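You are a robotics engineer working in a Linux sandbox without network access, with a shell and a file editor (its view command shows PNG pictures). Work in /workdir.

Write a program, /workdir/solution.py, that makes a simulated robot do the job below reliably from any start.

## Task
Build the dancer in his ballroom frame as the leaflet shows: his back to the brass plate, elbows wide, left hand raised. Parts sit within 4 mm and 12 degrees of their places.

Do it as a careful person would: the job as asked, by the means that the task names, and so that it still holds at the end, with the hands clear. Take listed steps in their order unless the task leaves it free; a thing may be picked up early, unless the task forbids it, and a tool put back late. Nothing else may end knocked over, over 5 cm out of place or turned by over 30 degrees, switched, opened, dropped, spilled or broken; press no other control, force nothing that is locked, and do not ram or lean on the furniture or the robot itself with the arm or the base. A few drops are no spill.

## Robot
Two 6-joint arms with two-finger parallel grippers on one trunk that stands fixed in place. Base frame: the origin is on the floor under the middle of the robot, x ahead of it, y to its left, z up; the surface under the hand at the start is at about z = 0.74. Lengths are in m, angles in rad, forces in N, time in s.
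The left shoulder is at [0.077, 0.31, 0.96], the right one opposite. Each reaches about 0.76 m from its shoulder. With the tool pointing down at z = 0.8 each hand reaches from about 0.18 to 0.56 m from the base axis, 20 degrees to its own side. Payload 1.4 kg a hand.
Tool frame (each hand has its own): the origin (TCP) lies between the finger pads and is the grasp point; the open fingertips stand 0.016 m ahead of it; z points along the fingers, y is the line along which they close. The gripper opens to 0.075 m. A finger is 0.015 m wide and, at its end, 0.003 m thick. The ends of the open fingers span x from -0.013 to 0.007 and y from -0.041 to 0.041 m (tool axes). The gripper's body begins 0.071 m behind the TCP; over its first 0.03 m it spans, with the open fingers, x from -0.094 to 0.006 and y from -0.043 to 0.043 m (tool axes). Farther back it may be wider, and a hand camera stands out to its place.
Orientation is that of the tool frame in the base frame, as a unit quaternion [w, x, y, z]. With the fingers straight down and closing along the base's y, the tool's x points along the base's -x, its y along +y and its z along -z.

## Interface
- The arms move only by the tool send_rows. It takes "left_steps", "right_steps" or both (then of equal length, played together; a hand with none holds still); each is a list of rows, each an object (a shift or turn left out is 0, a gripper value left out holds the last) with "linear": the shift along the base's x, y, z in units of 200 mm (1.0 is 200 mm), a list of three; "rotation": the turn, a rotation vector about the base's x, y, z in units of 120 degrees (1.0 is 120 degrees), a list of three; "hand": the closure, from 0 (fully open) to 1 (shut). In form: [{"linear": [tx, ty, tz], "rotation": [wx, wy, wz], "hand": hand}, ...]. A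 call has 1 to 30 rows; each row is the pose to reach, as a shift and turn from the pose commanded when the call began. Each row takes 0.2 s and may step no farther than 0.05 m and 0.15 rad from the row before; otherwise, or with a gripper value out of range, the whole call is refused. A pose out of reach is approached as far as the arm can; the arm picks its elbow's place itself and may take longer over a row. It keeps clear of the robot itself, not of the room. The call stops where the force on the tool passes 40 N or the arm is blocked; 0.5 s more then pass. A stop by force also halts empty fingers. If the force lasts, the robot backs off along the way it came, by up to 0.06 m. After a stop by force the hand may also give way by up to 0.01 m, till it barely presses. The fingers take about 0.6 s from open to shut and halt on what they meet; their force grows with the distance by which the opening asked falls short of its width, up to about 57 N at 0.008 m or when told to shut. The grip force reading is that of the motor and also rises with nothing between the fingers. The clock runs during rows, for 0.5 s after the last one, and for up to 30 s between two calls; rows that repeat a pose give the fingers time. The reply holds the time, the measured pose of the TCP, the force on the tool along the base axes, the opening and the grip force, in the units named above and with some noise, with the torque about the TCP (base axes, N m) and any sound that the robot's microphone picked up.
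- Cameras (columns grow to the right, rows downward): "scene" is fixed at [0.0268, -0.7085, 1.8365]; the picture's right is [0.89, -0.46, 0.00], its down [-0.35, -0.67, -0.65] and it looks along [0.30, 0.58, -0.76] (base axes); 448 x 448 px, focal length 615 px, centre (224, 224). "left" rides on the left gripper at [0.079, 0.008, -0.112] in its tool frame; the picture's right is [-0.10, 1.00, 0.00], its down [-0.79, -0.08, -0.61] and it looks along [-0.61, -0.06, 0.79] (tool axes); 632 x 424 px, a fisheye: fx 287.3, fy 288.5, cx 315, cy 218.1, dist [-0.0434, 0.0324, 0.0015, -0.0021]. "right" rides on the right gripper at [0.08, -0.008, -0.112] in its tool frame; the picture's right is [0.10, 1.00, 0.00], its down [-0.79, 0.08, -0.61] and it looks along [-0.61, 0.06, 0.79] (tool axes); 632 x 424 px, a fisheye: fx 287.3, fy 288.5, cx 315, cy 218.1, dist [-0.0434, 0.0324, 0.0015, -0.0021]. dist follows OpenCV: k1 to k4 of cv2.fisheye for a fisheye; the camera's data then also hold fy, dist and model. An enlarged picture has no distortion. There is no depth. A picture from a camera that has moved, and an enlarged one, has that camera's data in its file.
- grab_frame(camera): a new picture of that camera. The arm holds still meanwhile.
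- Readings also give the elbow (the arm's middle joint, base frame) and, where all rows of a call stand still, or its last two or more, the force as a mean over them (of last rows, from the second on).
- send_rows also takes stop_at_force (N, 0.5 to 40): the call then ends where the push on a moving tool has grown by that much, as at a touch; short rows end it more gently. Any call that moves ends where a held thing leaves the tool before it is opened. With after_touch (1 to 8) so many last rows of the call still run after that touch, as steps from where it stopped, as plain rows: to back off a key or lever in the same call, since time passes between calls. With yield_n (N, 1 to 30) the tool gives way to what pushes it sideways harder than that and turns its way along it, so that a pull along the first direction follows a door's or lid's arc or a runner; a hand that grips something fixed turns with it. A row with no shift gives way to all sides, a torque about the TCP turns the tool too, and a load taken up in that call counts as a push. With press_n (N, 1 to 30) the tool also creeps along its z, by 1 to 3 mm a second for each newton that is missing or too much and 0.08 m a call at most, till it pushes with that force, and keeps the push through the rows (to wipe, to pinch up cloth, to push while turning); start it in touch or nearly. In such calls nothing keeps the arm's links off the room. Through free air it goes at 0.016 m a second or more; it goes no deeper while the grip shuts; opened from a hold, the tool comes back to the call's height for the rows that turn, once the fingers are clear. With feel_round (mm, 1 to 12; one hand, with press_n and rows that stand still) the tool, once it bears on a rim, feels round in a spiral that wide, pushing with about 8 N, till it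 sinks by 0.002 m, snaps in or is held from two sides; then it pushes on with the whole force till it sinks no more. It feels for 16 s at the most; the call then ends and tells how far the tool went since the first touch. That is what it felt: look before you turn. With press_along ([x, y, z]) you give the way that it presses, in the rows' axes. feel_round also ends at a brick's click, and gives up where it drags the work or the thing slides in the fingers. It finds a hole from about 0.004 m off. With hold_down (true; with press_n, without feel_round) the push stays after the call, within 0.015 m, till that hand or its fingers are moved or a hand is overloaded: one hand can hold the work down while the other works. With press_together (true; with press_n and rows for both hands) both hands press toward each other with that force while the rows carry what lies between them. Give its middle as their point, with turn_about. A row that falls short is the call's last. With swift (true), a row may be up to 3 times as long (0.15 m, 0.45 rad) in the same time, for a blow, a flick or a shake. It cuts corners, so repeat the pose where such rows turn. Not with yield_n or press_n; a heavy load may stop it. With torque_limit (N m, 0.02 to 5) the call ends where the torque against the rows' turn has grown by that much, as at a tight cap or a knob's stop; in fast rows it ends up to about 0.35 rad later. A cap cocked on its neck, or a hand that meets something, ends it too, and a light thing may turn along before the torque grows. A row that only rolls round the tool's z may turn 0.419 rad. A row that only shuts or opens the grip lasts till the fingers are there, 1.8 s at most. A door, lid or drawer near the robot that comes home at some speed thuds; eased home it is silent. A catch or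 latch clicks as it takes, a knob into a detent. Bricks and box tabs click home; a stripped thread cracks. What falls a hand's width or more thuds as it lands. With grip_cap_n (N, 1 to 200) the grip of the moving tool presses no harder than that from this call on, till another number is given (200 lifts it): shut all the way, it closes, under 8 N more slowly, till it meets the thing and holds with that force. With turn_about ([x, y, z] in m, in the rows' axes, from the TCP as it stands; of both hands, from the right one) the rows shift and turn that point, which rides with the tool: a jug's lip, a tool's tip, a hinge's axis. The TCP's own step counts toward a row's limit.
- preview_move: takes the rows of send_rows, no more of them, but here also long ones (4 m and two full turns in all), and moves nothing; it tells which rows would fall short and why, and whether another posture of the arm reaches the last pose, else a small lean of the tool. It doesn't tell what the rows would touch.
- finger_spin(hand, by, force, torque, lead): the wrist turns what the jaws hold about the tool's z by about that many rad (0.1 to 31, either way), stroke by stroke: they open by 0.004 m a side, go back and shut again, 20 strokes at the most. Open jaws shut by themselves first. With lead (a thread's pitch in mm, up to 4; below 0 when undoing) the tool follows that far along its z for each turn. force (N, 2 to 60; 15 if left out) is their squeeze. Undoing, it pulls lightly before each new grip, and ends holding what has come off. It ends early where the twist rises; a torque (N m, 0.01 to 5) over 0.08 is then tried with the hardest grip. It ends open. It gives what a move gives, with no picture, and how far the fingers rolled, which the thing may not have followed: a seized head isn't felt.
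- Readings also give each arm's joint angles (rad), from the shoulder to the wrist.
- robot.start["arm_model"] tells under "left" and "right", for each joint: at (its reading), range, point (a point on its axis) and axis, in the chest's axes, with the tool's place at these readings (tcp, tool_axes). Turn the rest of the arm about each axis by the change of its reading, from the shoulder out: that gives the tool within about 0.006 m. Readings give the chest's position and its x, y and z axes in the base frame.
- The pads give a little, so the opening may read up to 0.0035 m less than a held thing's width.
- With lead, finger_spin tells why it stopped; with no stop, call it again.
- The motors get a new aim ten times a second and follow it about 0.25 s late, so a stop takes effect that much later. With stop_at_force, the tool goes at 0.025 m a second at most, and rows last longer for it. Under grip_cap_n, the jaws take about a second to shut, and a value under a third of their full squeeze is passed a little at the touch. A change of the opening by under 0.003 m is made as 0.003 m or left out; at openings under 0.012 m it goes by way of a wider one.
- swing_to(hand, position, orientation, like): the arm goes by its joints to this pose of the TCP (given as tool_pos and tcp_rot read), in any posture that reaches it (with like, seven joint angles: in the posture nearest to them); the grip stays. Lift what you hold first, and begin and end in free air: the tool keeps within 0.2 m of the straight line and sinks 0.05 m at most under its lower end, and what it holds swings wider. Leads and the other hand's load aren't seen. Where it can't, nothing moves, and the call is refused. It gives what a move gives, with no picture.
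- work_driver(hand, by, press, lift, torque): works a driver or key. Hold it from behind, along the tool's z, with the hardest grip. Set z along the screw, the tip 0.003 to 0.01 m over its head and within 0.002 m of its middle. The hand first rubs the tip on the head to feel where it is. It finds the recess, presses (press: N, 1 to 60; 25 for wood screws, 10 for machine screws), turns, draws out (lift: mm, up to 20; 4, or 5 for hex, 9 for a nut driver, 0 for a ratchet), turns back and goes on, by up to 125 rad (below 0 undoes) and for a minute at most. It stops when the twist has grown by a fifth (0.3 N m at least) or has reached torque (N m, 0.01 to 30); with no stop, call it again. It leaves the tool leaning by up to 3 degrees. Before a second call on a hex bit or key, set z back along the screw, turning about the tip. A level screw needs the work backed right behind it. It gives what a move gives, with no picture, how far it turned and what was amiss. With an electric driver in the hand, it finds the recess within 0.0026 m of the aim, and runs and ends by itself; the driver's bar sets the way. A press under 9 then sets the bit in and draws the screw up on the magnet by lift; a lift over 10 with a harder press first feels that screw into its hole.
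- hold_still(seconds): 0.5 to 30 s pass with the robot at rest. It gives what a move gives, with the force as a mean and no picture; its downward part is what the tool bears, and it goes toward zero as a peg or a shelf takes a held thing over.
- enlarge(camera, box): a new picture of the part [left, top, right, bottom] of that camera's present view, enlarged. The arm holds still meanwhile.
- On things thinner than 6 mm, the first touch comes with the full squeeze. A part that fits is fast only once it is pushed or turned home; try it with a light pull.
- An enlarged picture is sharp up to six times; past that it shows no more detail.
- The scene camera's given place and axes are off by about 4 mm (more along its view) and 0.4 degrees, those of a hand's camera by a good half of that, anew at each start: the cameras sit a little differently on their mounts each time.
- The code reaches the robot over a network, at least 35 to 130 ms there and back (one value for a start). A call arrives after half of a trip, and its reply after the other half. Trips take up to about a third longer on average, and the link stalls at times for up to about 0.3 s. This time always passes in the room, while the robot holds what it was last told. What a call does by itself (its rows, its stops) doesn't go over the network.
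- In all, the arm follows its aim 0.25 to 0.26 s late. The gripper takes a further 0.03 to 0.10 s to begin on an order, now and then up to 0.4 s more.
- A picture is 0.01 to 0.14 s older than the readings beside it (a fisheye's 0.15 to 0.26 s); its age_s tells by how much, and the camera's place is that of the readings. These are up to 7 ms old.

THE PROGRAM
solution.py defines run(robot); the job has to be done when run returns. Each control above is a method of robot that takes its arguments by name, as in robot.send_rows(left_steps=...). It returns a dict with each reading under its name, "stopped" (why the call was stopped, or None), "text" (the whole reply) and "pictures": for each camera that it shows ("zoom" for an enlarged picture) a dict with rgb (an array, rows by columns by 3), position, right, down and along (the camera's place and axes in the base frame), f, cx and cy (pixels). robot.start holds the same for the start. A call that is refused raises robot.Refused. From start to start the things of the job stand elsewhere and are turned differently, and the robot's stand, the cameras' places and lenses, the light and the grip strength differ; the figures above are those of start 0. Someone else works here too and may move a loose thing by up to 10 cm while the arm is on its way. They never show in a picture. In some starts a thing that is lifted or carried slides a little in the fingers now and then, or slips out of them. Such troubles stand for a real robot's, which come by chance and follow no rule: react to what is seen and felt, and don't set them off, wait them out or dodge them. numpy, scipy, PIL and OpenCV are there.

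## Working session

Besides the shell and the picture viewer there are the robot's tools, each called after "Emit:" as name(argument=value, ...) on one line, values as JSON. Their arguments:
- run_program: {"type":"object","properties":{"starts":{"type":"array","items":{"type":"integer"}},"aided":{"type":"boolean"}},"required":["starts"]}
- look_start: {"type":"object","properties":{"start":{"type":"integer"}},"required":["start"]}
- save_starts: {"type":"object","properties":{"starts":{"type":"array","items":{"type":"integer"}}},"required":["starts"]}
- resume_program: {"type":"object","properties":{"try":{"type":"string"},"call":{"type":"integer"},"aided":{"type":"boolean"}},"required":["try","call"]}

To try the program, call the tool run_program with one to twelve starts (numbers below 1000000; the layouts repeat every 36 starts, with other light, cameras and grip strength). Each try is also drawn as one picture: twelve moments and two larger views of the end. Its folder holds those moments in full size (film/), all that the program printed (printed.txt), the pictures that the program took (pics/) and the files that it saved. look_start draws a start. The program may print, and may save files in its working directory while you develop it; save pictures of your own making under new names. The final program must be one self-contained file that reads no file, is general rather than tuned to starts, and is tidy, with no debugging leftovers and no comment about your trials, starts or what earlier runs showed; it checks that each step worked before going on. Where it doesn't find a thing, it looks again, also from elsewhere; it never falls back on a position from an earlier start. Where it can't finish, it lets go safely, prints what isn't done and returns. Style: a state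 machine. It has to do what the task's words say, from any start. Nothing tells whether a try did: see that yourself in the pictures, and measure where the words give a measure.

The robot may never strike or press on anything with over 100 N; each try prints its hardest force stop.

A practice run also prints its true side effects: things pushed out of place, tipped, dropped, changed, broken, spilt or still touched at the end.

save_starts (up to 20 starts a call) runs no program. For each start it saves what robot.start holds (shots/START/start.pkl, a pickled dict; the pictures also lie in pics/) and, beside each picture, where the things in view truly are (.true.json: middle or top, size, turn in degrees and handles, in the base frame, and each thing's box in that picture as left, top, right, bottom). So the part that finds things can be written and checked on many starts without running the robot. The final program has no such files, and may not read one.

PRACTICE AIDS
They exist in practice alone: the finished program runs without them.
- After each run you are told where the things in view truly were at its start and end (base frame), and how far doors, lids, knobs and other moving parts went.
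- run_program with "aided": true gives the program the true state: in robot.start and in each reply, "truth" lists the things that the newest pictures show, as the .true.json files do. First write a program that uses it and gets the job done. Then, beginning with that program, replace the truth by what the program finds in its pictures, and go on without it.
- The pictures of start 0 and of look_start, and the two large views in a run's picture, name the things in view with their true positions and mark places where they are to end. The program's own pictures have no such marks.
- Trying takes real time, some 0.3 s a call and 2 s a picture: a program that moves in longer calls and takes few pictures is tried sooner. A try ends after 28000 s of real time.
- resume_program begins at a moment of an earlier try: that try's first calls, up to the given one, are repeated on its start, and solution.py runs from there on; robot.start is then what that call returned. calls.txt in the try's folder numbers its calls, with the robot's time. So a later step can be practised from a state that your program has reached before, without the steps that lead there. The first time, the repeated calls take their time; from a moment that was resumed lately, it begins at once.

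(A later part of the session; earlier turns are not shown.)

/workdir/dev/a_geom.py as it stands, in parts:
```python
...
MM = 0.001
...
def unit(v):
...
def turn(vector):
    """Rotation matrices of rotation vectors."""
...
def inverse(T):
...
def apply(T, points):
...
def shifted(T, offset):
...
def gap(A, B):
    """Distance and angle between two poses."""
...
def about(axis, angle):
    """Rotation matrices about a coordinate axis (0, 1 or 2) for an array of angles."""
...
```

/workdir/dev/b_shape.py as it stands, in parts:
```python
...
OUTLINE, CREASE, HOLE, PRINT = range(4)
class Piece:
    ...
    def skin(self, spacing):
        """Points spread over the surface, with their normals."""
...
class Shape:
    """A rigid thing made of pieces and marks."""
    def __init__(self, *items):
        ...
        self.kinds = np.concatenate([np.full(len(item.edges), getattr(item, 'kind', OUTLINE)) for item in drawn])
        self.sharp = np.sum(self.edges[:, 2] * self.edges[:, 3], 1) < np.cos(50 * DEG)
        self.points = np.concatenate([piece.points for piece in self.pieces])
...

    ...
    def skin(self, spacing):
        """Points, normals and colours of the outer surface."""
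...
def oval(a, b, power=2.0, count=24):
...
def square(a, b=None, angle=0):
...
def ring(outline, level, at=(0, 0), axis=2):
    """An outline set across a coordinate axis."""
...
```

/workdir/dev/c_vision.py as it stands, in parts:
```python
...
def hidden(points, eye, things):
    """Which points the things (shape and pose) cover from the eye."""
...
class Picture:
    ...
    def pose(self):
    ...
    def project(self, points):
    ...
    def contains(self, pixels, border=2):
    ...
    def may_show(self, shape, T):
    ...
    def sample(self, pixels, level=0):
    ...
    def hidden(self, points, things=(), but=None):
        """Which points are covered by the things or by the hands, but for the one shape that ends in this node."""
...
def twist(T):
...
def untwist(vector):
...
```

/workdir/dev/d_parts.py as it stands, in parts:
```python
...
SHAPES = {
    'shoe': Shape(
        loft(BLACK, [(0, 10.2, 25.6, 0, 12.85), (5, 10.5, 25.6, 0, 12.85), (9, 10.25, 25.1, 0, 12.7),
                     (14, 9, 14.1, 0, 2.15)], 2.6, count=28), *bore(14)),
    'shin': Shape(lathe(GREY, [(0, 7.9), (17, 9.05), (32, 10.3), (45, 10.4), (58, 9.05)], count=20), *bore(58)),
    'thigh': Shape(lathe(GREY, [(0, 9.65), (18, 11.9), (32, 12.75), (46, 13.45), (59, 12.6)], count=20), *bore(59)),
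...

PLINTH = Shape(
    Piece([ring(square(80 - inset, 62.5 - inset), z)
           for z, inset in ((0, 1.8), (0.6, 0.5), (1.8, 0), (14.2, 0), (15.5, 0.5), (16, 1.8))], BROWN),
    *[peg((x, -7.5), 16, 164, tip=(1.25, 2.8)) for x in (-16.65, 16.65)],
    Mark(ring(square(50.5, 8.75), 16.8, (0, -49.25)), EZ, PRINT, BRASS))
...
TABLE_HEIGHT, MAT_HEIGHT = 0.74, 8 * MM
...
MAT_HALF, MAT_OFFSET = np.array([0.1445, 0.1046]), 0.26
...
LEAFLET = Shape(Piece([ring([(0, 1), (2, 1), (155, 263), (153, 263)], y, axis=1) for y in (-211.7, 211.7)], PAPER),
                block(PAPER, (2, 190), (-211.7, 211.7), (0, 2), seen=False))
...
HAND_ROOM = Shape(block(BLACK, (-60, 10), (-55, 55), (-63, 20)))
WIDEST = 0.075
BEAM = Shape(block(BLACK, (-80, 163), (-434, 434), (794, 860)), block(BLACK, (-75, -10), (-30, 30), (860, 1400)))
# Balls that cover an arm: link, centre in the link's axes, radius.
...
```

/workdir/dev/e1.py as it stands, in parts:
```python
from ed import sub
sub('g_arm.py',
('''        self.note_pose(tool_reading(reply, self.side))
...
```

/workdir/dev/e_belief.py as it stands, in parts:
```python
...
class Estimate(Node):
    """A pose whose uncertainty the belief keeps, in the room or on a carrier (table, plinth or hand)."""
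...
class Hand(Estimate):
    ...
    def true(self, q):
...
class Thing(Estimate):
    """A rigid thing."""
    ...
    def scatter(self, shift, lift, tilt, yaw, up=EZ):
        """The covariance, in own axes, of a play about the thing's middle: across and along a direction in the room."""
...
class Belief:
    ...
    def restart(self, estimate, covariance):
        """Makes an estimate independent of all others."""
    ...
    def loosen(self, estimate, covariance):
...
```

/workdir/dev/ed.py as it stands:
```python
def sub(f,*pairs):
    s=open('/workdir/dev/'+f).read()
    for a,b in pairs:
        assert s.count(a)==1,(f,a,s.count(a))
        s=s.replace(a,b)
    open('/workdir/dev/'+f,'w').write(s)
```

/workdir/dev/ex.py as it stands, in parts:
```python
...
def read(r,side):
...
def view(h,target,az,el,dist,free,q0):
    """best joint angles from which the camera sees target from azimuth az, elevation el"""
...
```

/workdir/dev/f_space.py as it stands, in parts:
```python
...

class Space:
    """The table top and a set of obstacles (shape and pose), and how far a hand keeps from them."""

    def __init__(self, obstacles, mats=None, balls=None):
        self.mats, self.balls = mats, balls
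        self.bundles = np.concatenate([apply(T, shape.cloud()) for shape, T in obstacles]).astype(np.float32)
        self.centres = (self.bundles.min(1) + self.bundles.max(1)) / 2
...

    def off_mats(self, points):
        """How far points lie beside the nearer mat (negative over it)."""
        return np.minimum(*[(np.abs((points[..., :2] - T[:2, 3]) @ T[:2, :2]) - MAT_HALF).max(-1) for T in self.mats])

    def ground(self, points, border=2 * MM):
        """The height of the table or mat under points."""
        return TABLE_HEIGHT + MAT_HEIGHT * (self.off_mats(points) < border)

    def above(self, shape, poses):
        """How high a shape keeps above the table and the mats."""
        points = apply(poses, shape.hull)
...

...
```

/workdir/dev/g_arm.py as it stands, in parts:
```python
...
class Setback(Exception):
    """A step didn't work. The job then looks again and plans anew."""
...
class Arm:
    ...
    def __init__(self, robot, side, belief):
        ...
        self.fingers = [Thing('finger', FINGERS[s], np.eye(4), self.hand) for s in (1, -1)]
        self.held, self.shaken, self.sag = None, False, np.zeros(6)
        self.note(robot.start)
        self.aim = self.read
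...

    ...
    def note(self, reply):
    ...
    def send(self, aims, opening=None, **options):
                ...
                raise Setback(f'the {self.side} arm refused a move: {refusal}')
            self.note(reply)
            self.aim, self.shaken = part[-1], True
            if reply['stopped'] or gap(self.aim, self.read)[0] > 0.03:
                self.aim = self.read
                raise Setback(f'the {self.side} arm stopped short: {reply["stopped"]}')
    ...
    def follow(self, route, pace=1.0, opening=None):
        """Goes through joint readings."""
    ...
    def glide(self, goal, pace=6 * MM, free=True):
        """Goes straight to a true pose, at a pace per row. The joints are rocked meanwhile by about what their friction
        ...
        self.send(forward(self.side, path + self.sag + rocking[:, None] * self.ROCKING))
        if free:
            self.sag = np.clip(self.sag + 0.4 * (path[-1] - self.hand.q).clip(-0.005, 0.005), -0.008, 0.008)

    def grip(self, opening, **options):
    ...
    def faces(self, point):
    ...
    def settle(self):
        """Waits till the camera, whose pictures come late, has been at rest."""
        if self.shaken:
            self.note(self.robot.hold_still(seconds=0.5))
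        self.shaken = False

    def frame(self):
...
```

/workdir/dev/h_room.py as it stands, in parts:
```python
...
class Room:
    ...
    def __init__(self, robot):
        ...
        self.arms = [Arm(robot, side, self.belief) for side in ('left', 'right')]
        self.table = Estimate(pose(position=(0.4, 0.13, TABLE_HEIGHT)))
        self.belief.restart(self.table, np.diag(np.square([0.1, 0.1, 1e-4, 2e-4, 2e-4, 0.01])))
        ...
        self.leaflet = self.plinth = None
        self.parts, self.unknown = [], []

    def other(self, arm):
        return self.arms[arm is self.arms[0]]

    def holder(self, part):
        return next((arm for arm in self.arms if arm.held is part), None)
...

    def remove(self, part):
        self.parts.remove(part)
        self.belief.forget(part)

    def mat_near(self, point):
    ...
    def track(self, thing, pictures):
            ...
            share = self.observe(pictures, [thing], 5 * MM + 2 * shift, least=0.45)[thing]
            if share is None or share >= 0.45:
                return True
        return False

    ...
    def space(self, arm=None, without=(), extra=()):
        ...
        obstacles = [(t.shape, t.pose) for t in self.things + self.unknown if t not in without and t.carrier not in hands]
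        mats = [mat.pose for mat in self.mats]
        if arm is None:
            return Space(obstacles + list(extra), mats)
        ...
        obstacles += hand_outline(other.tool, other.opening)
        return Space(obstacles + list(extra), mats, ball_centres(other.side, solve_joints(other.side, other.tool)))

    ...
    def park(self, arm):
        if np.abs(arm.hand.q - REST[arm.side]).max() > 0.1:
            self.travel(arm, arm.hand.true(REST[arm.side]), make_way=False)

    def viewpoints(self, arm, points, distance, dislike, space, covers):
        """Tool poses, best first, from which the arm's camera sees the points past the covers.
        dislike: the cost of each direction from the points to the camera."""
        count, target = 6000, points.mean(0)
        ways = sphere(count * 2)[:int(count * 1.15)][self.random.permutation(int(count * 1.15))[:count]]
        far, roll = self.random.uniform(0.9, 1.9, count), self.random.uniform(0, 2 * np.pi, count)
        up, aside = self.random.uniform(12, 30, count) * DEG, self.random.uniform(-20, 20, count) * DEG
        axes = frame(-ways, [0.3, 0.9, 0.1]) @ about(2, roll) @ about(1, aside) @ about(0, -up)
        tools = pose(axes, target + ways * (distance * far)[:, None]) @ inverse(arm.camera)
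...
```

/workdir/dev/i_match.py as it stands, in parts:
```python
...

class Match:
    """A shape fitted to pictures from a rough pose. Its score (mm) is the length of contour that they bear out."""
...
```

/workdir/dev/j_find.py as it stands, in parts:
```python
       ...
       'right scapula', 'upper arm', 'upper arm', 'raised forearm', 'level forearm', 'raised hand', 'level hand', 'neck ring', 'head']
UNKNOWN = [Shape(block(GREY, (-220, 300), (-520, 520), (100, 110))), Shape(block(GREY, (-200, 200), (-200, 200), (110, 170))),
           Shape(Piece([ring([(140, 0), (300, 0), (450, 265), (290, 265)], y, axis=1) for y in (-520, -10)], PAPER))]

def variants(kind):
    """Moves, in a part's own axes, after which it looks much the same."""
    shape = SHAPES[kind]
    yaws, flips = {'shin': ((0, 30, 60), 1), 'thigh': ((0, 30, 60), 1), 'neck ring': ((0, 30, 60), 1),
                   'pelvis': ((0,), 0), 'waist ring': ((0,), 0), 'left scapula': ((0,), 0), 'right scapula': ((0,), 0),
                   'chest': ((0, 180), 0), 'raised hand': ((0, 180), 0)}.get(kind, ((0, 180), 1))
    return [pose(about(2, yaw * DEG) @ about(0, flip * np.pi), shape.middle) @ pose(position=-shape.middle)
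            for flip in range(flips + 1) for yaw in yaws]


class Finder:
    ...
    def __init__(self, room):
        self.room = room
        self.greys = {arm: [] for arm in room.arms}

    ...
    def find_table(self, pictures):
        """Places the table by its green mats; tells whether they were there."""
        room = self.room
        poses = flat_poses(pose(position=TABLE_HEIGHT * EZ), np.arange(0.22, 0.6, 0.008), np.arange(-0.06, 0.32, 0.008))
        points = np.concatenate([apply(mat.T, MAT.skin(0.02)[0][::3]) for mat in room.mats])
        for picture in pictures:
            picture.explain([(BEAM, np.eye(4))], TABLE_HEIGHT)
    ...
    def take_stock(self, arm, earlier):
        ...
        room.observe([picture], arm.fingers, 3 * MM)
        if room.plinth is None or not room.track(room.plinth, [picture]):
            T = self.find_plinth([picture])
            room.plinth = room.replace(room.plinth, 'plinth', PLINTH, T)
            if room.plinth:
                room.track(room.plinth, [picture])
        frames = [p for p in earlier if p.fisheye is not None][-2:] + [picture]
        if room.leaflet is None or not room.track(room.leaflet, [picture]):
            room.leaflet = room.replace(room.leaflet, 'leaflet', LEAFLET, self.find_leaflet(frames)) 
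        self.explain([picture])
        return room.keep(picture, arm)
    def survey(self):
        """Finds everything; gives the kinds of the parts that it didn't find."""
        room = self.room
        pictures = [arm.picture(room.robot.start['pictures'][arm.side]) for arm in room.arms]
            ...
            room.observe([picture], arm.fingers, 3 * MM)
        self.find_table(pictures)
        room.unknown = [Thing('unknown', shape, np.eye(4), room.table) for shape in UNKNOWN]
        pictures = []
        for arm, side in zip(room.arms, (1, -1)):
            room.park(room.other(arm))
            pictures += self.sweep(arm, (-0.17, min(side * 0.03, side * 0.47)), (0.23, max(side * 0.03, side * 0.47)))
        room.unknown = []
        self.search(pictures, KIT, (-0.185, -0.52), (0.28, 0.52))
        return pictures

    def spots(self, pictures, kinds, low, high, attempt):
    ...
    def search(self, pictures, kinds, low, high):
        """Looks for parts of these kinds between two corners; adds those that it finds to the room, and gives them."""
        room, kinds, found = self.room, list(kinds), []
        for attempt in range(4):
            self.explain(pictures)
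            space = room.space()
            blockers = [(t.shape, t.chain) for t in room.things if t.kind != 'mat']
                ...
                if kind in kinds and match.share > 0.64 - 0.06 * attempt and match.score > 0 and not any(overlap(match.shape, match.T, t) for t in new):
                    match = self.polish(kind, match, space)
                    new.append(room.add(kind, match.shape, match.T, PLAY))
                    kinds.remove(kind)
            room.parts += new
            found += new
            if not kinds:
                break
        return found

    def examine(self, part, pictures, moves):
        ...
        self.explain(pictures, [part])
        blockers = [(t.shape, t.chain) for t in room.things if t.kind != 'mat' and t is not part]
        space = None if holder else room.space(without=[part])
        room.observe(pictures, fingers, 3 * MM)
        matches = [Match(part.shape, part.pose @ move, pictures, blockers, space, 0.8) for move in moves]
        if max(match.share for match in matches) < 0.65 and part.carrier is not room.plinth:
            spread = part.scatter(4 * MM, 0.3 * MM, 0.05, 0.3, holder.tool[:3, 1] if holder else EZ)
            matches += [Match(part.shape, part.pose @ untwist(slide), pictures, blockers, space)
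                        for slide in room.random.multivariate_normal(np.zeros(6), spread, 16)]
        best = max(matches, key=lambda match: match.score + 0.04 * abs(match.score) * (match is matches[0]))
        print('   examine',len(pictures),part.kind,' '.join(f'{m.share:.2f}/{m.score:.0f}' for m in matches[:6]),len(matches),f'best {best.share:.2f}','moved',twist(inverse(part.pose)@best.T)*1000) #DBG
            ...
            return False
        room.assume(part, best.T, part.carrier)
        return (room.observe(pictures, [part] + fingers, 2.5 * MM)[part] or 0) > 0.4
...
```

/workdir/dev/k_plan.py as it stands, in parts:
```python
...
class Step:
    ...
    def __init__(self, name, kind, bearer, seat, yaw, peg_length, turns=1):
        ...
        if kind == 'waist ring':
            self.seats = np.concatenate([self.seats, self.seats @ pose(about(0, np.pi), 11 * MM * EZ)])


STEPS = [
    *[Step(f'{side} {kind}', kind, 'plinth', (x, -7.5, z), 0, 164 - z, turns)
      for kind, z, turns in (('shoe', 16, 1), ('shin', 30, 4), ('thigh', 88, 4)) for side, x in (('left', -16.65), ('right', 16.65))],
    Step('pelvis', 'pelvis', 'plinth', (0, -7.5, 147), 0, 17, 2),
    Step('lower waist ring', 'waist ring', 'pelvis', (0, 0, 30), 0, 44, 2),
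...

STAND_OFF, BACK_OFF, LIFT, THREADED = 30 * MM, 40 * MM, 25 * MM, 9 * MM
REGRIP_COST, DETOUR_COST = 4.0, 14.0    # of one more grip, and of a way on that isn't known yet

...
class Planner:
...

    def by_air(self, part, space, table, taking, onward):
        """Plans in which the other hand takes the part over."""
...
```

```bash
cd /workdir/dev; cp -r /workdir/dev /workdir/dev_ctx6; python3 - <<'E'
from ed import sub
# ---- arm
sub('g_arm.py',
("""        self.held, self.shaken, self.sag = None, False, np.zeros(6)
""","""        self.held, self.other, self.shaken, self.sag = None, None, False, np.zeros(6)
"""),
("""            self.note(reply)
            self.aim, self.shaken = part[-1], True
""","""            self.note(reply)
            self.other.note(reply)
            self.aim, self.shaken = part[-1], True
"""),
("""        if free:
            self.sag = np.clip(self.sag + 0.4 * (path[-1] - self.hand.q).clip(-0.005, 0.005), -0.008, 0.008)
""","""        open('glides.txt','a').write(repr((self.side,free,count,*[np.round(v,4).tolist() for v in (path[0],path[-1],self.hand.q,self.sag)]))+'\\n') #DBG
        if free:
            miss = (path[-1] - self.hand.q).clip(-0.012, 0.012)
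            self.sag = np.clip(self.sag + 0.7 * miss - 0.35 * miss.clip(-0.003, 0.003), -0.012, 0.012)

    def home_in(self, goal, tolerance, pace=6 * MM):
        \"\"\"Glides through free air till the tool is that near to a pose.\"\"\"
        for _ in range(4):
            shift, angle = gap(self.tool, goal)
            if max(shift, 0.08 * angle) < tolerance:
                break
            self.glide(goal, pace)
"""),
("""        if self.shaken:
            self.note(self.robot.hold_still(seconds=0.5))
        self.shaken = False
""","""        if self.shaken or self.other.shaken:
            reply = self.robot.hold_still(seconds=0.5)
            for arm in (self, self.other):
                arm.note(reply)
                arm.shaken = False
"""))
# ---- room
import re
for f in ('h_room.py','j_find.py','k_plan.py','l_job.py'):
    s=open(f).read()
    s=re.sub(r'(?:self\.room|room|self)\.other\(((?:self\.)?\w+)\)',r'\1.other',s)
    open(f,'w').write(s)
sub('h_room.py',
("""    def other(self, arm):
        return self.arms[arm is self.arms[0]]

""",""),
("""        self.table = Estimate(""","""        self.arms[0].other, self.arms[1].other = self.arms[::-1]
        self.table = Estimate("""),
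("""    def remove(self, part):
        self.parts.remove(part)
""","""    def remove(self, part):
        self.parts.remove(part)
        self.lost.append(part.middle)
"""),
("        self.parts, self.unknown = [], []\n","        self.parts, self.unknown, self.lost = [], [], []\n"),
("""        mats = [mat.pose for mat in self.mats]
""","""        mats = [mat.pose for mat in self.mats]
"""),
("""            self.travel(arm, arm.hand.true(REST[arm.side]), make_way=False)
""","""            self.travel(arm, arm.hand.true(REST[arm.side]), make_way=False)

    def dismiss(self, arm):
        \"\"\"Parks an arm; where the other one bars its way, that one goes first.\"\"\"
        try:
            self.park(arm)
        except Setback:
            self.park(arm.other)
            self.park(arm)
"""),
("                self.park(arm.other)\n        raise","                self.dismiss(arm.other)\n        raise"))
sub('b_shape.py',
("""        self.sharp = np.sum(""","""        self.holes = [item for item in items if getattr(item, 'kind', OUTLINE) == HOLE]
        self.sharp = np.sum("""))
E
grep -n "\.other" h_room.py j_find.py k_plan.py l_job.py; ls ../runs/020_start0; grep -h -o "toy shoe middle[^;]*" ../runs/020_start*/*.txt | head
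```

```text
h_room.py:24:        self.arms[0].other, self.arms[1].other = self.arms[::-1]
h_room.py:71:        picture, other = arm.frame() if point is None else arm.zoom(point, width), arm.other
h_room.py:136:        other = arm.other
h_room.py:219:                self.dismiss(arm.other)
h_room.py:231:            self.park(arm.other)
h_room.py:263:        other = arm.other
j_find.py:167:            room.park(arm.other)
k_plan.py:261:        arms = giver, giver.other
l_job.py:68:        watcher = self.arm.other
l_job.py:193:        self.room.park(self.arm.other)
calls.txt
ck
film
film.png
log.txt
pics
printed.txt
solution.py
v
```

```bash
cd /workdir/dev; python3 - <<'E'
from ed import sub
sub('d_parts.py',
("PLINTH = Shape(","PLINTH_HALF, PLINTH_HEIGHT = np.array([80, 62.5]) * MM, 16 * MM\nPLINTH = Shape("),
("BRASS))\n\n\n\n","BRASS))\n\n\n"))
sub('f_space.py',
("""class Space:""",'''def beside(points, T, half):
    """How far points lie beside a level rectangle (negative over it)."""
    return (np.abs((points[..., :2] - T[:2, 3]) @ T[:2, :2]) - half).max(-1)


class Space:'''),
("""    def __init__(self, obstacles, mats=None, balls=None):
        self.mats, self.balls = mats, balls
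""","""    def __init__(self, obstacles, mats=None, plinth=None, balls=None):
        self.mats, self.plinth, self.balls = mats, plinth, balls
"""),
("""        \"\"\"How far points lie beside the nearer mat (negative over it).\"\"\"
        return np.minimum(*[(np.abs((points[..., :2] - T[:2, 3]) @ T[:2, :2]) - MAT_HALF).max(-1) for T in self.mats])
""","""        return np.minimum(*[beside(points, T, MAT_HALF) for T in self.mats])
"""),
("""        \"\"\"The height of the table or mat under points.\"\"\"
        return TABLE_HEIGHT + MAT_HEIGHT * (self.off_mats(points) < border)
""","""        \"\"\"The height of the table, mat or plinth under points.\"\"\"
        on_plinth = self.plinth is not None and beside(points, self.plinth, PLINTH_HALF) < -3 * MM
        return TABLE_HEIGHT + np.maximum(MAT_HEIGHT * (self.off_mats(points) < border), PLINTH_HEIGHT * on_plinth)
"""),
("keeps above the table and the mats.","keeps above the ground."))
sub('h_room.py',
("""        mats = [mat.pose for mat in self.mats]
        if arm is None:
            return Space(obstacles + list(extra), mats)
""","""        floors = [mat.pose for mat in self.mats], self.plinth and self.plinth.pose
        if arm is None:
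            return Space(obstacles + list(extra), *floors)
"""),
("Space(obstacles + list(extra), mats, ball_centres","Space(obstacles + list(extra), *floors, ball_centres"))
s=open('i_match.py').read()
s=s.replace('''class Match:''','''def hole_turn(shape, T, pictures):
    """By how much the square holes in the pictures are turned from those of a shape, or None if none shows well."""
    total = 0
    for picture in pictures:
        eye = apply(inverse(T), picture.pose[:3, 3])
        for hole in shape.holes:
            corners, normal = hole.edges[:, 0], hole.edges[0, 3]
            centre, half = corners.mean(0), np.linalg.norm(corners[1] - corners[0]) / 2
            facing, rim = unit(eye - centre) @ normal, apply(T, corners + 0.5 * MM * normal)
            if facing < 0.3 or picture.hidden(rim, [(shape, T)]).sum() > 1 or not picture.contains(picture.project(rim)).all():
                continue
            scale, steps = picture.scale(apply(inverse(picture.pose), rim[0])), np.linspace(-1.8, 1.8, 81) * half
            places = steps + 1j * steps[:, None]
            pixels = picture.project(apply(T, centre + np.stack([places.real, places.imag, 0 * places.real], -1)))
            values = cv2.GaussianBlur(picture.sample(pixels), (0, 0), max(1.5, 0.6 / (scale * facing * (steps[1] - steps[0]))))
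            doubled = np.square(cv2.Scharr(values, -1, 1, 0) + 1j * cv2.Scharr(values, -1, 0, 1)).sum(-1)
            way = np.exp(0.5j * np.angle(doubled))
            off_side = np.abs((places / way).real) - half
            weights = np.abs(doubled) ** 0.6 * np.exp(-(off_side / (0.8 * MM)) ** 2) * (np.abs(places) < 1.55 * half)
            found = (weights * way ** 4).sum() / (weights.sum() + 1e-9) / complex(*unit(corners[1] - corners[0])[:2]) ** 4
            print('    hole facing %.2f scale %.0f sure %.2f yaw %.1f'%(facing,scale,abs(found),np.angle(found)/4/DEG)) #DBG
            total += found * abs(found) * min(facing * scale / 2000, 1)
    return np.angle(total) / 4 if abs(total) > 0.2 else None


class Match:''')
open('i_match.py','w').write(s)
sub('j_find.py',
("""def variants(kind):
    \"\"\"Moves, in a part's own axes, after which it looks much the same.\"\"\"
    shape = SHAPES[kind]
    yaws, flips = {'shin': ((0, 30, 60), 1), 'thigh': ((0, 30, 60), 1), 'neck ring': ((0, 30, 60), 1),
                   'pelvis': ((0,), 0), 'waist ring': ((0,), 0), 'left scapula': ((0,), 0), 'right scapula': ((0,), 0),
                   'chest': ((0, 180), 0), 'raised hand': ((0, 180), 0)}.get(kind, ((0, 180), 1))
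    return [pose(about(2, yaw * DEG) @ about(0, flip * np.pi), shape.middle) @ pose(position=-shape.middle)
            for flip in range(flips + 1) for yaw in yaws]
""","""ROUND = ('shin', 'thigh', 'neck ring')    # only the hole tells how these are turned


def variants(kind):
    \"\"\"Moves, in a part's own axes, after which it looks much the same.\"\"\"
    shape = SHAPES[kind]
    yaws = (0,) if kind in ROUND + ('pelvis', 'waist ring', 'left scapula', 'right scapula') else (0, np.pi)
    flips = (0,) if kind in ('pelvis', 'waist ring', 'left scapula', 'right scapula', 'chest', 'raised hand') else (0, np.pi)
    return [pose(about(2, yaw) @ about(0, flip), shape.middle) @ pose(position=-shape.middle) for flip in flips for yaw in yaws]


def keyed(kind, T, pictures):
    \"\"\"The pose of a part, turned about its hole as the pictures show that hole where its outline tells little.\"\"\"
    for _ in range(2 if kind in ROUND + ('head', 'raised forearm', 'raised hand') else 0):
        yaw = hole_turn(SHAPES[kind], T, pictures)
        if yaw is not None and (kind in ROUND or abs(yaw) < 20 * DEG):
            T = T @ pose(about(2, yaw))
    return T
"""),
("""        self.room = room
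        self.greys""","""        self.room, self.plinth_lost = room, True
        self.greys"""),
("""        if room.plinth is None or not room.track(room.plinth, [picture]):
            T = self.find_plinth([picture])
            room.plinth = room.replace(room.plinth, 'plinth', PLINTH, T)
            if room.plinth:
                room.track(room.plinth, [picture])
""","""        seen = room.plinth is not None and room.track(room.plinth, [picture])
        if seen is False or (seen is None and self.plinth_lost):
            T = self.find_plinth([picture])
            room.plinth = room.replace(room.plinth, 'plinth', PLINTH, T)
            seen = T is not None and room.track(room.plinth, [picture])
        self.plinth_lost = self.plinth_lost if seen is None else not seen
"""),
("""        if room.leaflet is None or not room.track(room.leaflet, [picture]):
            room.leaflet = room.replace(room.leaflet, 'leaflet', LEAFLET, self.find_leaflet(frames)) 
""","""        if room.leaflet is None or room.track(room.leaflet, [picture]) is False:
            room.leaflet = room.replace(room.leaflet, 'leaflet', LEAFLET, self.find_leaflet(frames))
"""),
("""        \"\"\"Finds everything; gives the kinds of the parts that it didn't find.\"\"\"
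""","""        \"\"\"Finds the table and all that is on it.\"\"\"
"""),
("""        self.find_table(pictures)
        room.unknown = [Thing('unknown', shape, np.eye(4), room.table) for shape in UNKNOWN]
        pictures = []
        for arm, side in zip(room.arms, (1, -1)):
            room.park(arm.other)
            pictures += self.sweep(arm, (-0.17, min(side * 0.03, side * 0.47)), (0.23, max(side * 0.03, side * 0.47)))
        room.unknown = []
        self.search(pictures, KIT, (-0.185, -0.52), (0.28, 0.52))
        return pictures
""","""        if not self.find_table(pictures):
            self.look_for_table()
        self.comb(*KIT_AREA)

    def look_for_table(self):
        room = self.room
        for attempt in range(3):
            for arm in room.arms:
                arm.follow([REST[arm.side] * [1 - 0.6 * attempt, 1, 1, 1.2, 1, 1]])
            if self.find_table([room.snap(arm) for arm in room.arms]):
                return
        raise Setback('the table is not to be seen')

    @property
    def missing(self):
        \"\"\"The kinds of the parts whose places aren't known.\"\"\"
        kinds = list(KIT)
        for part in self.room.parts:
            kinds.remove(part.kind)
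        return kinds

    def comb(self, low, high):
        \"\"\"Looks over the table between two corners (table axes), checks the parts known there, and finds missing ones.\"\"\"
        room, pictures = self.room, []
        low, high = np.clip([low, high], *WHOLE_AREA)
        unknown = UNKNOWN[:1] + UNKNOWN[1:2] * self.plinth_lost + UNKNOWN[2:] * (room.leaflet is None)
        if room.plinth:
            room.dismiss(room.arms[0])
            room.dismiss(room.arms[1])
        try:
            room.unknown = [Thing('unknown', shape, np.eye(4), room.table) for shape in unknown]
            for arm, (a, b) in zip(room.arms, ((max(low[1], 0.03), high[1]), (low[1], min(high[1], -0.03)))):
                if a < b:
                    room.park(arm.other)
                    pictures += self.sweep(arm, (low[0], a), (high[0], b))
        finally:
            room.unknown = []
        if pictures:
            self.check(pictures)
            self.search(pictures, self.missing, low - (0.015, 0.05), high + 0.05)

    def check(self, pictures):
        \"\"\"Forgets the loose parts that the pictures don't show in their places.\"\"\"
        room = self.room
        for part in room.loose:
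            if any(picture.may_show(part.shape, part.pose) for picture in pictures):
                self.explain(pictures, [part])
                chosen = self.clearest(pictures, part.middle * [1, 1, 0] + (TABLE_HEIGHT + MAT_HEIGHT) * EZ, part.shape.radius)
                if len(chosen) > 2 and self.match(part, part.pose, chosen, 0.8).share < 0.5:
                    print('   gone',part.kind,part.middle*1000) #DBG
                    room.remove(part)

    def match(self, part, T, pictures, play):
        room = self.room
        blockers = [(t.shape, t.chain) for t in room.things if t.kind != 'mat' and t is not part]
        return Match(part.shape, T, pictures, blockers, None if room.holder(part) else room.space(without=[part]), play)
"""),
("""        for attempt in range(4):
            self.explain(pictures)
""","""        for attempt in range(4 if kinds else 0):
            self.explain(pictures, [room.plinth] if attempt > 1 else [])
"""),
("""                    match = self.polish(kind, match, space)
                    new.append(room.add(kind, match.shape, match.T, PLAY))
""","""                    match = self.polish(kind, match, space)
                    new.append(room.add(kind, match.shape, keyed(kind, match.T, match.pictures), PLAY))
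                    print('   found',kind,'attempt',attempt,'share %.2f'%match.share,new[-1].middle*1000) #DBG
"""),
("""        room, kinds, found = self.room, list(kinds), []
""","""        room, kinds = self.room, list(kinds)
"""),
("""            found += new
            if not kinds:
                break
        return found
""","""            if not kinds:
                break
"""),
("adds those that it finds to the room, and gives them.","adds those that it finds to the room."),
("""        blockers = [(t.shape, t.chain) for t in room.things if t.kind != 'mat' and t is not part]
        space = None if holder else room.space(without=[part])
        room.observe(pictures, fingers, 3 * MM)
        matches = [Match(part.shape, part.pose @ move, pictures, blockers, space, 0.8) for move in moves]
""","""        room.observe(pictures, fingers, 3 * MM)
        matches = [self.match(part, part.pose, pictures, 0.25)] + [self.match(part, part.pose @ move, pictures, 0.8) for move in moves]
"""),
("""            matches += [Match(part.shape, part.pose @ untwist(slide), pictures, blockers, space)
""","""            matches += [self.match(part, part.pose @ untwist(slide), pictures, 1.0)
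"""),
("""match.score + 0.04 * abs(match.score) * (match is matches[0]))""","""match.score + 0.04 * abs(match.score) * matches[:2].count(match) * (1 + (match is matches[0])))"""),
("room.assume(part, best.T, part.carrier)","room.assume(part, keyed(part.kind, best.T, pictures), part.carrier)"),
("UNKNOWN = [","KIT_AREA, WHOLE_AREA = np.array([(-0.17, -0.47), (0.23, 0.47)]), np.array([(-0.17, -0.58), (0.34, 0.58)])    # table axes\n# Where things that haven't been found yet may be: parts, the plinth and the leaflet.\nUNKNOWN = ["))
sub('h_room.py',
("""and follows it if it has shifted a little. False if it is gone.\"\"\"""","""and follows it if it has shifted a little.
        Tells whether it is there, or gives None where too little of its place is in view.\"\"\""""),
("""            if share is None or share >= 0.45:
                return True
""","""            if share is None or share >= 0.45:
                return share and True
"""))
sub('k_plan.py',
("""    def by_air(self""","""    def leave(self, part):
        \"\"\"A plan to put a held part down anywhere, or None.\"\"\"
        holder = self.room.holder(part)
        table = grips(part.kind).plus(inverse(part.T), holder.opening + 1 * MM)
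        taking = np.full((2, len(table.poses)), np.inf)
        taking[self.room.arms.index(holder), -1] = 0
        return next(iter(self.by_table(part, self.room.space(without=[part]), table, taking, np.zeros_like(taking))), None)

    def by_air(self"""))
E
python3 - <<'E'
s=open('/workdir/dev/j_find.py').read()
s=s.replace("""        room = self.room
        blockers = [(t.shape, t.chain) for t in room.things if t.kind != 'mat' and t is not part]
        return Match(part.shape, T, pictures, blockers, None if room.holder(part) else room.space(without=[part]), play)
""","""        \"\"\"A known part fitted to pictures from a pose.\"\"\"
        blockers = [(t.shape, t.chain) for t in self.room.things if t.kind != 'mat' and t is not part]
        return Match(part.shape, T, pictures, blockers, space, play)
""").replace("def match(self, part, T, pictures, play):","def match(self, part, T, pictures, play, space=None):")
s=s.replace("""        matches = [self.match(part, part.pose, pictures, 0.25)] + [self.match(part, part.pose @ move, pictures, 0.8) for move in moves]
""","""        space = None if holder else room.space(without=[part])
        matches = [self.match(part, part.pose, pictures, 0.25, space)]
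        matches += [self.match(part, part.pose @ move, pictures, 0.8, space) for move in moves]
""").replace("untwist(slide), pictures, 1.0)","untwist(slide), pictures, 1.0, space)")
open('/workdir/dev/j_find.py','w').write(s)
E
```

```text
(no output)
```

```bash
cd /workdir/dev; cat > l_job.py <<'E'
from k_plan import *


# ---------------------------------------------------------------- the job

MOST_SETBACKS, MOST_GRIPS, MOST_SEARCHES, MOST_REVIEWS = 12, 12, 3, 4    # for one step; the reviews for the whole job
TAPS = ring(oval(2, 2, count=6), 0)[[0, 3, 1, 4, 2, 5]] * MM
YAWS = np.array([0] + [sign * k for k in range(1, 9) for sign in (1, -1)]) * 1.5 * DEG
TILTS = np.array([(0, 0, 0), (1, 0, 0), (-1, 0, 0), (0, 1, 0), (0, -1, 0), (0, 0, 0)]) * 1.5 * DEG


class Job:
    """A state machine. Each state does one thing, checks it, and gives the next state."""

    def __init__(self, robot):
        self.room = Room(robot)
        self.finder, self.planner = Finder(self.room), Planner(self.room)
        self.built, self.part, self.plan = {}, None, None
        self.at_peg, self.reviewed, self.reviews = False, False, 0
        self.take_up(STEPS[0])

    def run(self):
        state = self.survey
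        while state:
            state = self.advance(state)

    def advance(self, state):
        try:
            return state()
        except Setback as setback:
            print(f'{self.step.name}: {setback}')
            self.setbacks += 1
            return self.recover if self.setbacks <= MOST_SETBACKS else self.finish

    # ------------------------------------------------------------ helpers

    @property
    def arm(self):
        return self.plan.arm

    @property
    def bearer(self):
        return self.built.get(self.step.bearer, self.room.plinth)

    @property
    def seat(self):
        return self.bearer.pose @ self.plan.goal

    def take_up(self, step):
        self.step, self.avoid = step, []
        self.setbacks = self.grips = self.searches = self.looks = 0

    def tool_at(self, height, aside=0, turned=(0, 0, 0)):
        """The tool's pose in which the held part is that high above its seat."""
        return self.seat @ pose(turn(turned), height * EZ + aside) @ inverse(self.part.T)

    def off_seat(self):
        """How the part is shifted and turned from its seat."""
        return twist(inverse(self.seat) @ self.part.pose)

    def has_slid(self):
        shift, angle = gap(inverse(self.part.T), self.plan.hold)
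        return shift > 3.5 * MM or angle > 7 * DEG

    def take_stock(self, arm):
        before = self.room.plinth.pose
        self.finder.take_stock(arm, [])
        shift, angle = gap(before, self.room.plinth.pose)
        if shift > 10 * MM or angle > 6 * DEG:
            raise Setback('the plinth has moved')

    def go(self, tool):
        """Takes the working hand to a pose; it looks around before it leaves the open."""
        arm = self.arm
        if not arm.other.held and gap(arm.tool, tool)[0] > 0.1 and gap(arm.other.tool, tool)[0] < 0.22:
            self.room.dismiss(arm.other)
        self.room.travel(arm, tool)
        self.take_stock(arm)
        arm.home_in(tool, 2.5 * MM)

    def watch(self, points, work, dislike=None):
        """Sets the other arm's camera to see the points, best from across the working arm's view."""
        room, watcher = self.room, self.arm.other
        own = unit((work[0] @ self.arm.camera)[:3, 3] - points.mean(0))
        dislike = dislike or (lambda ways: 4 * (ways @ own) ** 2 + 2 * np.abs(ways[:, 2] - 0.4))
        if room.visit(watcher, points, 0.26, dislike, work, self.part):
            self.take_stock(watcher)
        else:
            room.park(watcher)

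    def watch_part(self, work, dislike=None):
        self.watch(apply(self.part.pose, self.part.shape.skin(self.part.shape.radius / 2)[0]), work, dislike)

    def look(self, point, width):
        """Enlarged pictures of a place from each hand that faces it."""
        return [self.room.snap(arm, point, width) for arm in self.room.arms if arm.faces(point)]

    def look_at_part(self):
        return self.look(self.part.middle, 2.2 * self.part.shape.radius + 30 * MM)

    def look_at_peg(self, reach):
        """Learns how the held part stands to the figure."""
        room, part = self.room, self.part
        tip = apply(self.seat, self.step.length * EZ)
        points = np.concatenate([apply(part.pose, part.shape.hull), [tip - 0.03 * EZ]])
        middle = (points.min(0) + points.max(0)) / 2
        pictures = self.look(middle, 2 * np.linalg.norm(points - middle, axis=1).max() + 25 * MM)
        near = [thing for thing in self.built.values() if thing is self.bearer or np.linalg.norm(thing.middle - tip) < 0.08]
        room.belief.loosen(part, part.scatter(0.2 * reach, 0.05 * reach, 2 * reach, 6 * reach, self.arm.tool[:3, 1]))
        verdict = room.observe(pictures, [part, room.plinth] + near + self.arm.fingers, reach)
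        print('   peg',len(pictures),' '.join(f'{t.kind[:6]}:{v:.2f}' for t,v in verdict.items() if v is not None),'off',self.off_seat()*1000,'hold',twist(inverse(self.plan.hold)@inverse(part.T))*1000) #DBG
        if min(verdict[part] or 0, verdict[self.bearer] or 0) < 0.35:
            raise Setback('the part or its peg is not where it should be')

    def look_from_both_sides(self, points, distance):
        """Sets both cameras to see the points, from other sides than the present ones."""
        room, middle = self.room, points.mean(0)
        earlier = [unit((arm.tool @ arm.camera)[:3, 3] - middle) for arm in room.arms]
        for arm in room.arms:
            if room.visit(arm, points, distance, lambda ways: 2 * np.abs(ways[:, 2] - 0.35) + crowding(ways, earlier, 0.9), subject=self.part):
                earlier.append(unit((arm.tool @ arm.camera)[:3, 3] - middle))
                self.finder.take_stock(arm, [])

    def tap(self, aside, yaw):
        """Presses the part gently on the peg's tip; gives how deep it got."""
        for push in (6.5 * MM, 10 * MM):
            self.arm.glide(self.tool_at(self.step.length - push, aside, yaw * EZ), 1.3 * MM, free=False)
            depth = self.step.length - self.off_seat()[2]
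            print('   tap',aside[:2]*1000,'%.1f'%(yaw/DEG),(self.off_seat()-np.r_[0,0,self.step.length,0,0,0])*1000) #DBG
            if not 2.8 * MM < depth < ON_PEG:
                break
        return depth

    def close_on(self, arm, part, hold):
        """Shuts the fingers; tells whether they met the part."""
        arm.grip(0)
        print('   width %.1f %.1f'%(self.plan.width*1000,arm.opening*1000),'miss',twist(inverse(part.pose@hold)@arm.tool)*1000) #DBG
        if not max(self.plan.width - 6 * MM, EMPTY) < arm.opening < self.plan.width + 3 * MM:
            return False
        miss = apply(inverse(arm.tool), (part.pose @ hold)[:3, 3]) * [1, 0, 1]
        arm.held = part
        self.room.assume(part, arm.tool @ pose(position=miss) @ inverse(hold), arm.hand)
        return True

    def let_go(self, arm, wider):
        arm.held = None
        arm.grip(arm.opening + 1.5 * MM + wider)
        arm.glide(backed(arm.tool, BACK_OFF), 8 * MM)

    # ------------------------------------------------------------ states

    def survey(self):
        self.finder.survey()
        return self.seek if self.finder.missing else self.choose

    def choose(self):
        """Takes up the leaflet's next step, with the part that is easiest to bring."""
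        step = next((step for step in STEPS if step.name not in self.built), None)
        self.part = self.plan = None
        if step is None:
            return self.finish if self.reviewed or self.reviews >= MOST_REVIEWS else self.review
        if step is not self.step:
            self.take_up(step)
        loose = [part for part in self.room.loose if part.kind == step.kind]
        if not loose or self.room.lost or self.finder.plinth_lost:
            return self.seek
        plans = list(filter(None, [self.planner.plan(part, step, self.bearer, self.avoid) for part in loose]))
        if not plans:
            raise Setback('no hand can take the part')
        self.plan = min(plans, key=lambda plan: plan.cost)
        self.part = self.plan.part
        return self.approach

    def decide(self):
        """Plans the part's next move from where it is now."""
        plan = self.planner.plan(self.part, self.step, self.bearer, self.avoid)
        if plan is None:
            raise Setback('no way is known to bring the part to its peg')
        self.plan = plan
        if self.arm.held is not self.part:
            return self.approach if self.grips < MOST_GRIPS else self.finish
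        return {'seat': self.carry, 'table': self.put_down, 'air': self.offer}[plan.way]

    def approach(self):
        """Brings the open hand before the part, and looks at it closely."""
        room, arm, part = self.room, self.arm, self.part
        tool = part.pose @ self.plan.hold
        room.withdraw(arm)
        arm.grip(self.plan.opening)
        self.go(backed(tool, BACK_OFF))
        if not room.holder(part):
            self.watch_part([tool, backed(tool, BACK_OFF), shifted(tool, LIFT * EZ)])
        if not self.finder.examine(part, self.look_at_part(), variants(part.kind)):
            self.part = part if room.holder(part) else room.remove(part)
            raise Setback('the part is not where it was')
        shift, angle = gap(tool, part.pose @ self.plan.hold)
        if shift < 6 * MM and angle < 10 * DEG:
            return self.take
        self.grips += 0.5
        return self.decide

    def take(self):
        """Closes the fingers on the part, and frees it from the table or from the other hand."""
        room, arm, part, plan = self.room, self.arm, self.part, self.plan
        giver = room.holder(part)
        self.grips += 1
        arm.home_in(backed(part.pose @ plan.hold, 16 * MM), 2 * MM)
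        room.observe(self.look_at_part(), [part] + arm.fingers, 3 * MM)
        arm.home_in(backed(part.pose @ plan.hold, 16 * MM), 2 * MM)
        arm.glide(part.pose @ plan.hold, 4 * MM, free=False)
        if not self.close_on(arm, part, plan.hold):
            self.avoid.append((arm, plan.hold))
            self.let_go(arm, max(plan.opening - arm.opening, 6 * MM))
            raise Setback('the fingers missed the part')
        if giver:
            self.let_go(giver, 8 * MM)
        else:
            arm.glide(shifted(arm.tool, LIFT * EZ), 5 * MM)
        return self.gauge

    def gauge(self):
        """Measures how the part sits in the fingers."""
        part = self.part
        if not self.arm.other.faces(part.middle):
            self.watch_part([self.arm.tool])
        pictures = self.look_at_part()
        seen = self.finder.examine(part, pictures, variants(part.kind))
        if seen and part.kind in ROUND and hole_turn(part.shape, part.pose, pictures) is None:
            self.watch_part([self.arm.tool], lambda ways: 6 * (0.8 - np.abs(ways @ part.pose[:3, 2])).clip(0))
            seen = self.finder.examine(part, self.look_at_part(), variants(part.kind))
        if not seen:
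            raise Setback('the part is not to be seen in the fingers')
        return self.decide

    def put_down(self):
        """Sets the part on a free place of the table."""
        room, arm, part = self.room, self.arm, self.part
        self.go(shifted(self.plan.goal, LIFT * EZ) @ inverse(part.T))
        room.belief.loosen(part, part.scatter(*GRIP_PLAY, arm.tool[:3, 1]))
        room.observe(self.look_at_part(), [part] + arm.fingers, 4 * MM)
        arm.glide(shifted(self.plan.goal, 4 * MM * EZ) @ inverse(part.T))
        arm.glide(shifted(self.plan.goal, -2 * MM * EZ) @ inverse(part.T), 2 * MM, free=False)
        print('   down',twist(inverse(self.plan.goal)@part.pose)*1000) #DBG
        room.assume(part, self.plan.goal, room.mat_near(part.middle))
        self.let_go(arm, 11 * MM)
        return self.decide if part.kind == self.step.kind and self.step.name not in self.built else self.choose

    def offer(self):
        """Holds the part out for the other hand."""
        self.room.dismiss(self.arm.other)
        self.go(self.plan.goal @ inverse(self.part.T))
        return self.decide

    def carry(self):
        """Brings the part above its peg."""
        step, plan = self.step, self.plan
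        self.go(self.tool_at(step.length + STAND_OFF))
        work = [self.tool_at(step.length + h) for h in (3 * MM, STAND_OFF)] + [backed(self.tool_at(plan.release), d) for d in (0, BACK_OFF)]
        self.watch(apply(self.seat, np.concatenate([ring(square(0.006), step.length + h) for h in (-0.006, 0.002, 0.008)])), work)
        self.look_at_peg(6 * MM)
        return self.gauge if self.has_slid() else self.align

    def align(self):
        """Brings the hole just above the peg's tip, till a look no longer tells anything new."""
        self.at_peg = True
        for height in (9 * MM, 3.5 * MM, 3.5 * MM, 3.5 * MM):
            self.arm.glide(self.tool_at(self.step.length + height), 5 * MM)
            before = self.off_seat()
            print('   glided',before*1000) #DBG
            self.look_at_peg(3 * MM)
            news = self.off_seat() - before
            if height < 5 * MM and np.linalg.norm(news[:3]) < 0.7 * MM and np.linalg.norm(news[3:]) < 2 * DEG:
                break
        return self.thread

    def thread(self):
        """Lowers the hole over the peg's tip. Where the part lands on the tip, it tries a little to each side;
        where the tip enters but the square doesn't, it turns the part a little each way."""
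        depths, centre = [], np.zeros(3)
        for aside, yaws in [(centre, YAWS[:7])] + [(aside, YAWS[:1]) for aside in TAPS] + [(None, YAWS)]:
            aside = max(depths, key=lambda item: item[0])[1] if aside is None else aside
            self.arm.home_in(self.tool_at(self.step.length + 3.5 * MM, aside), 1.2 * MM, 3 * MM)
            for yaw in yaws:
                depths.append((self.tap(aside, yaw), aside))
                if depths[-1][0] >= ON_PEG:
                    return self.lower
        self.avoid.append((self.arm, self.plan.hold))
        raise Setback('the hole does not find the peg')

    def lower(self):
        """Guides the part down its peg, and lets go. Near the seat it rocks a part that sticks."""
        room, arm, part, plan = self.room, self.arm, self.part, self.plan
        self.look_at_peg(4 * MM)
        off = self.off_seat()
        if np.linalg.norm(off[:2]) > 3.5 * MM:
            raise Setback('the part went beside its peg')
        part.put(self.seat @ untwist(off * [0, 0, 1, 1, 1, 0]), arm.hand)
        for k, tilt in enumerate(TILTS):
            while (height := self.off_seat()[2]) > plan.release + 0.7 * MM:
                aim = max(height - 15 * MM, plan.release - (7 if k else 4) * MM)
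                arm.glide(self.tool_at(aim, turned=tilt), 4 * MM, free=False)
                print('   lowered',k,self.off_seat()*1000) #DBG
                if self.off_seat()[2] > (height + aim) / 2:
                    break
            if not plan.release + 1.5 * MM < self.off_seat()[2] < 25 * MM:
                break
        if self.off_seat()[2] > plan.release + 4 * MM:
            arm.glide(self.tool_at(self.off_seat()[2] - 2 * MM), 4 * MM, free=False)
        plan.hold = inverse(part.T)
        room.assume(part, self.seat, room.plinth)
        self.let_go(arm, 6 * MM)
        return self.verify

    def verify(self):
        """Checks that the part sits on its seat; if in doubt, it looks again from elsewhere."""
        room, part = self.room, self.part
        room.belief.loosen(room.plinth, room.plinth.scatter(1.5 * MM, 0, 0, 0.02))
        figure, reach = [room.plinth] + list(self.built.values()), self.step.length * bool(self.looks)
        room.assume(part, self.seat, room.plinth)
        pictures = self.look(part.middle + reach / 2 * EZ, 2.2 * part.shape.radius + reach + 45 * MM)
        room.observe(pictures, figure, 5 * MM)
        seen = self.finder.examine(part, pictures, [pose(position=height * EZ) for height in np.arange(0, max(reach, 9 * MM), 4 * MM)])
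        off = self.off_seat()
        on_peg = seen and np.linalg.norm(off[:2]) < 3 * MM and np.linalg.norm(off[3:]) < 10 * DEG
        print('   verify',seen,off*1000) #DBG
        if on_peg and abs(off[2]) < 3 * MM:
            part.put(shifted(self.seat, off[2] * EZ), room.plinth)
            room.belief.restart(part, part.scatter(*SEAT_PLAY))
            room.observe(pictures, figure + [part], 2 * MM)
            print('   seated',self.off_seat()*1000,'on plinth',twist(part.T)*1000) #DBG
            self.built[self.step.name], self.at_peg, self.reviewed = part, False, False
            return self.choose
        self.looks += 1
        if on_peg and off[2] > 0 and self.looks > 1 and self.grips < MOST_GRIPS:
            return self.press
        if self.looks % 3:
            self.look_from_both_sides(apply(self.seat, part.shape.skin(part.shape.radius / 2)[0]), 0.22)
            return self.verify
        self.part, self.at_peg = room.remove(part), False
        raise Setback('the part does not sit on its seat')

    def press(self):
        """Takes hold again of a part that has stuck on its peg."""
        arm, part, plan = self.arm, self.part, self.plan
        self.grips += 3
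        self.room.withdraw(arm)
        arm.grip(plan.width + 8 * MM)
        tool = part.pose @ plan.hold
        self.go(backed(tool, BACK_OFF))
        self.watch_part([tool, backed(tool, BACK_OFF)])
        for distance in (16 * MM, 0):
            self.room.observe(self.look_at_part(), [part, self.bearer] + arm.fingers, 4 * MM)
            arm.home_in(backed(part.pose @ plan.hold, distance), 1.5 * MM, 4 * MM)
        if not self.close_on(arm, part, plan.hold):
            self.let_go(arm, max(plan.width + 6 * MM - arm.opening, 0))
            raise Setback('the fingers missed the part')
        return self.lower

    def review(self):
        """Looks the figure over, and takes up again the steps whose parts have come off."""
        room = self.room
        self.reviews += 1
        figure = [room.plinth] + list(self.built.values())
        points = np.concatenate([apply(thing.pose, thing.shape.hull[::6]) for thing in figure[-10:]])
        self.look_from_both_sides(points, 0.3)
        middle = (points.min(0) + points.max(0)) / 2
        verdict = room.observe(self.look(middle, 2 * np.linalg.norm(points - middle, axis=1).max() + 0.04), figure, 5 * MM, 100)
        print('   review',' '.join(f'{t.kind[:12]}:{v:.2f}' for t,v in verdict.items() if v is not None)) #DBG
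        self.reviewed = True
        for step in reversed(STEPS):
            part = self.built.get(step.name)
            if part and (verdict[part] or 1) < 0.25 and not any(later.name in self.built and later.locks(step) for later in STEPS):
                print(f'the {step.name} has come off')
                room.remove(self.built.pop(step.name))
        return self.choose

    def recover(self):
        """Frees the hands after a setback, and finds out what they still hold."""
        room = self.room
        if room.plinth is None:
            return self.survey if self.finder.missing == KIT else self.choose
        for arm in room.arms:
            if arm.held and arm.opening < EMPTY:
                part, arm.held = arm.held, None
                if self.at_peg:
                    room.assume(part, self.seat, room.plinth)
                else:
                    self.part = room.remove(part)
            elif arm.held and self.at_peg:
                arm.glide(shifted(arm.tool, (self.step.length + STAND_OFF / 2 - self.off_seat()[2]).clip(0) * EZ), 3 * MM, free=False)
                self.at_peg = False
        holder = self.part and room.holder(self.part)
        for arm in room.arms:
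            room.withdraw(arm)
            if arm is not holder and not self.at_peg:
                room.dismiss(arm)
        if self.at_peg:
            return self.verify
        if holder:
            self.plan.arm = holder
            return self.gauge if self.setbacks % 3 and not self.finder.plinth_lost else self.set_aside
        return self.review if self.built and self.setbacks % 4 == 0 else self.choose

    def set_aside(self):
        """Puts the part down, to begin its step afresh."""
        self.plan = self.planner.leave(self.part) or self.plan
        return self.put_down if self.plan.way == 'table' else self.gauge

    def seek(self):
        """Looks for what has gone astray: first around where it was last, then all over the table."""
        room, finder = self.room, self.finder
        places = [apply(inverse(room.table.T), place)[:2] for place in room.lost] + [np.zeros(2)] * finder.plinth_lost
        for place in places:
            if finder.missing or finder.plinth_lost:
                finder.comb(place - 0.14, place + 0.14)
        if finder.missing or finder.plinth_lost:
            self.searches += 1
            finder.comb(*WHOLE_AREA)
        room.lost = []
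        return self.choose if self.searches < MOST_SEARCHES or not (finder.missing or finder.plinth_lost) else self.finish

    def finish(self):
        """Leaves the hands empty and clear, and tells what isn't done."""
        room = self.room
        for arm in room.arms * 2:
            try:
                if arm.held and arm.opening > EMPTY and (plan := self.planner.leave(arm.held)):
                    self.part, self.plan = arm.held, plan
                    self.put_down()
                room.dismiss(arm)
            except Setback as setback:
                print(f'while clearing the hands: {setback}')
        undone = [step.name for step in STEPS if step.name not in self.built]
        print('Not done: ' + ', '.join(undone) if undone else 'The dancer is built.')
E
python3 - <<'E'
from ed import sub
sub('k_plan.py',
("""            self.seats = np.concatenate([self.seats, self.seats @ pose(about(0, np.pi), 11 * MM * EZ)])
""","""            self.seats = np.concatenate([self.seats, self.seats @ pose(about(0, np.pi), 11 * MM * EZ)])

    def locks(self, step):
        \"\"\"Whether this step's part keeps that of another step from coming off.\"\"\"
        apart = self.seat[:3, 3] - step.seat[:3, 3]
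        return self.bearer == step.name or (self.bearer == step.bearer and apart[2] > 0 and abs(apart[0]) < 20 * MM)
"""),
("STAND_OFF, BACK_OFF, LIFT, THREADED = 30 * MM, 40 * MM, 25 * MM, 9 * MM\n","STAND_OFF, BACK_OFF, LIFT = 30 * MM, 40 * MM, 25 * MM\nON_PEG, THREADED = 5 * MM, 9 * MM    # depths from which a hole has surely found its peg, and from which the fingers may let go\n"))
sub('d_parts.py',("WIDEST = 0.075\n","WIDEST, EMPTY = 75 * MM, 0.7 * MM    # the fingers' openings\n"))
E
python3 -c "import l_job"
```

```text
(no output)
```

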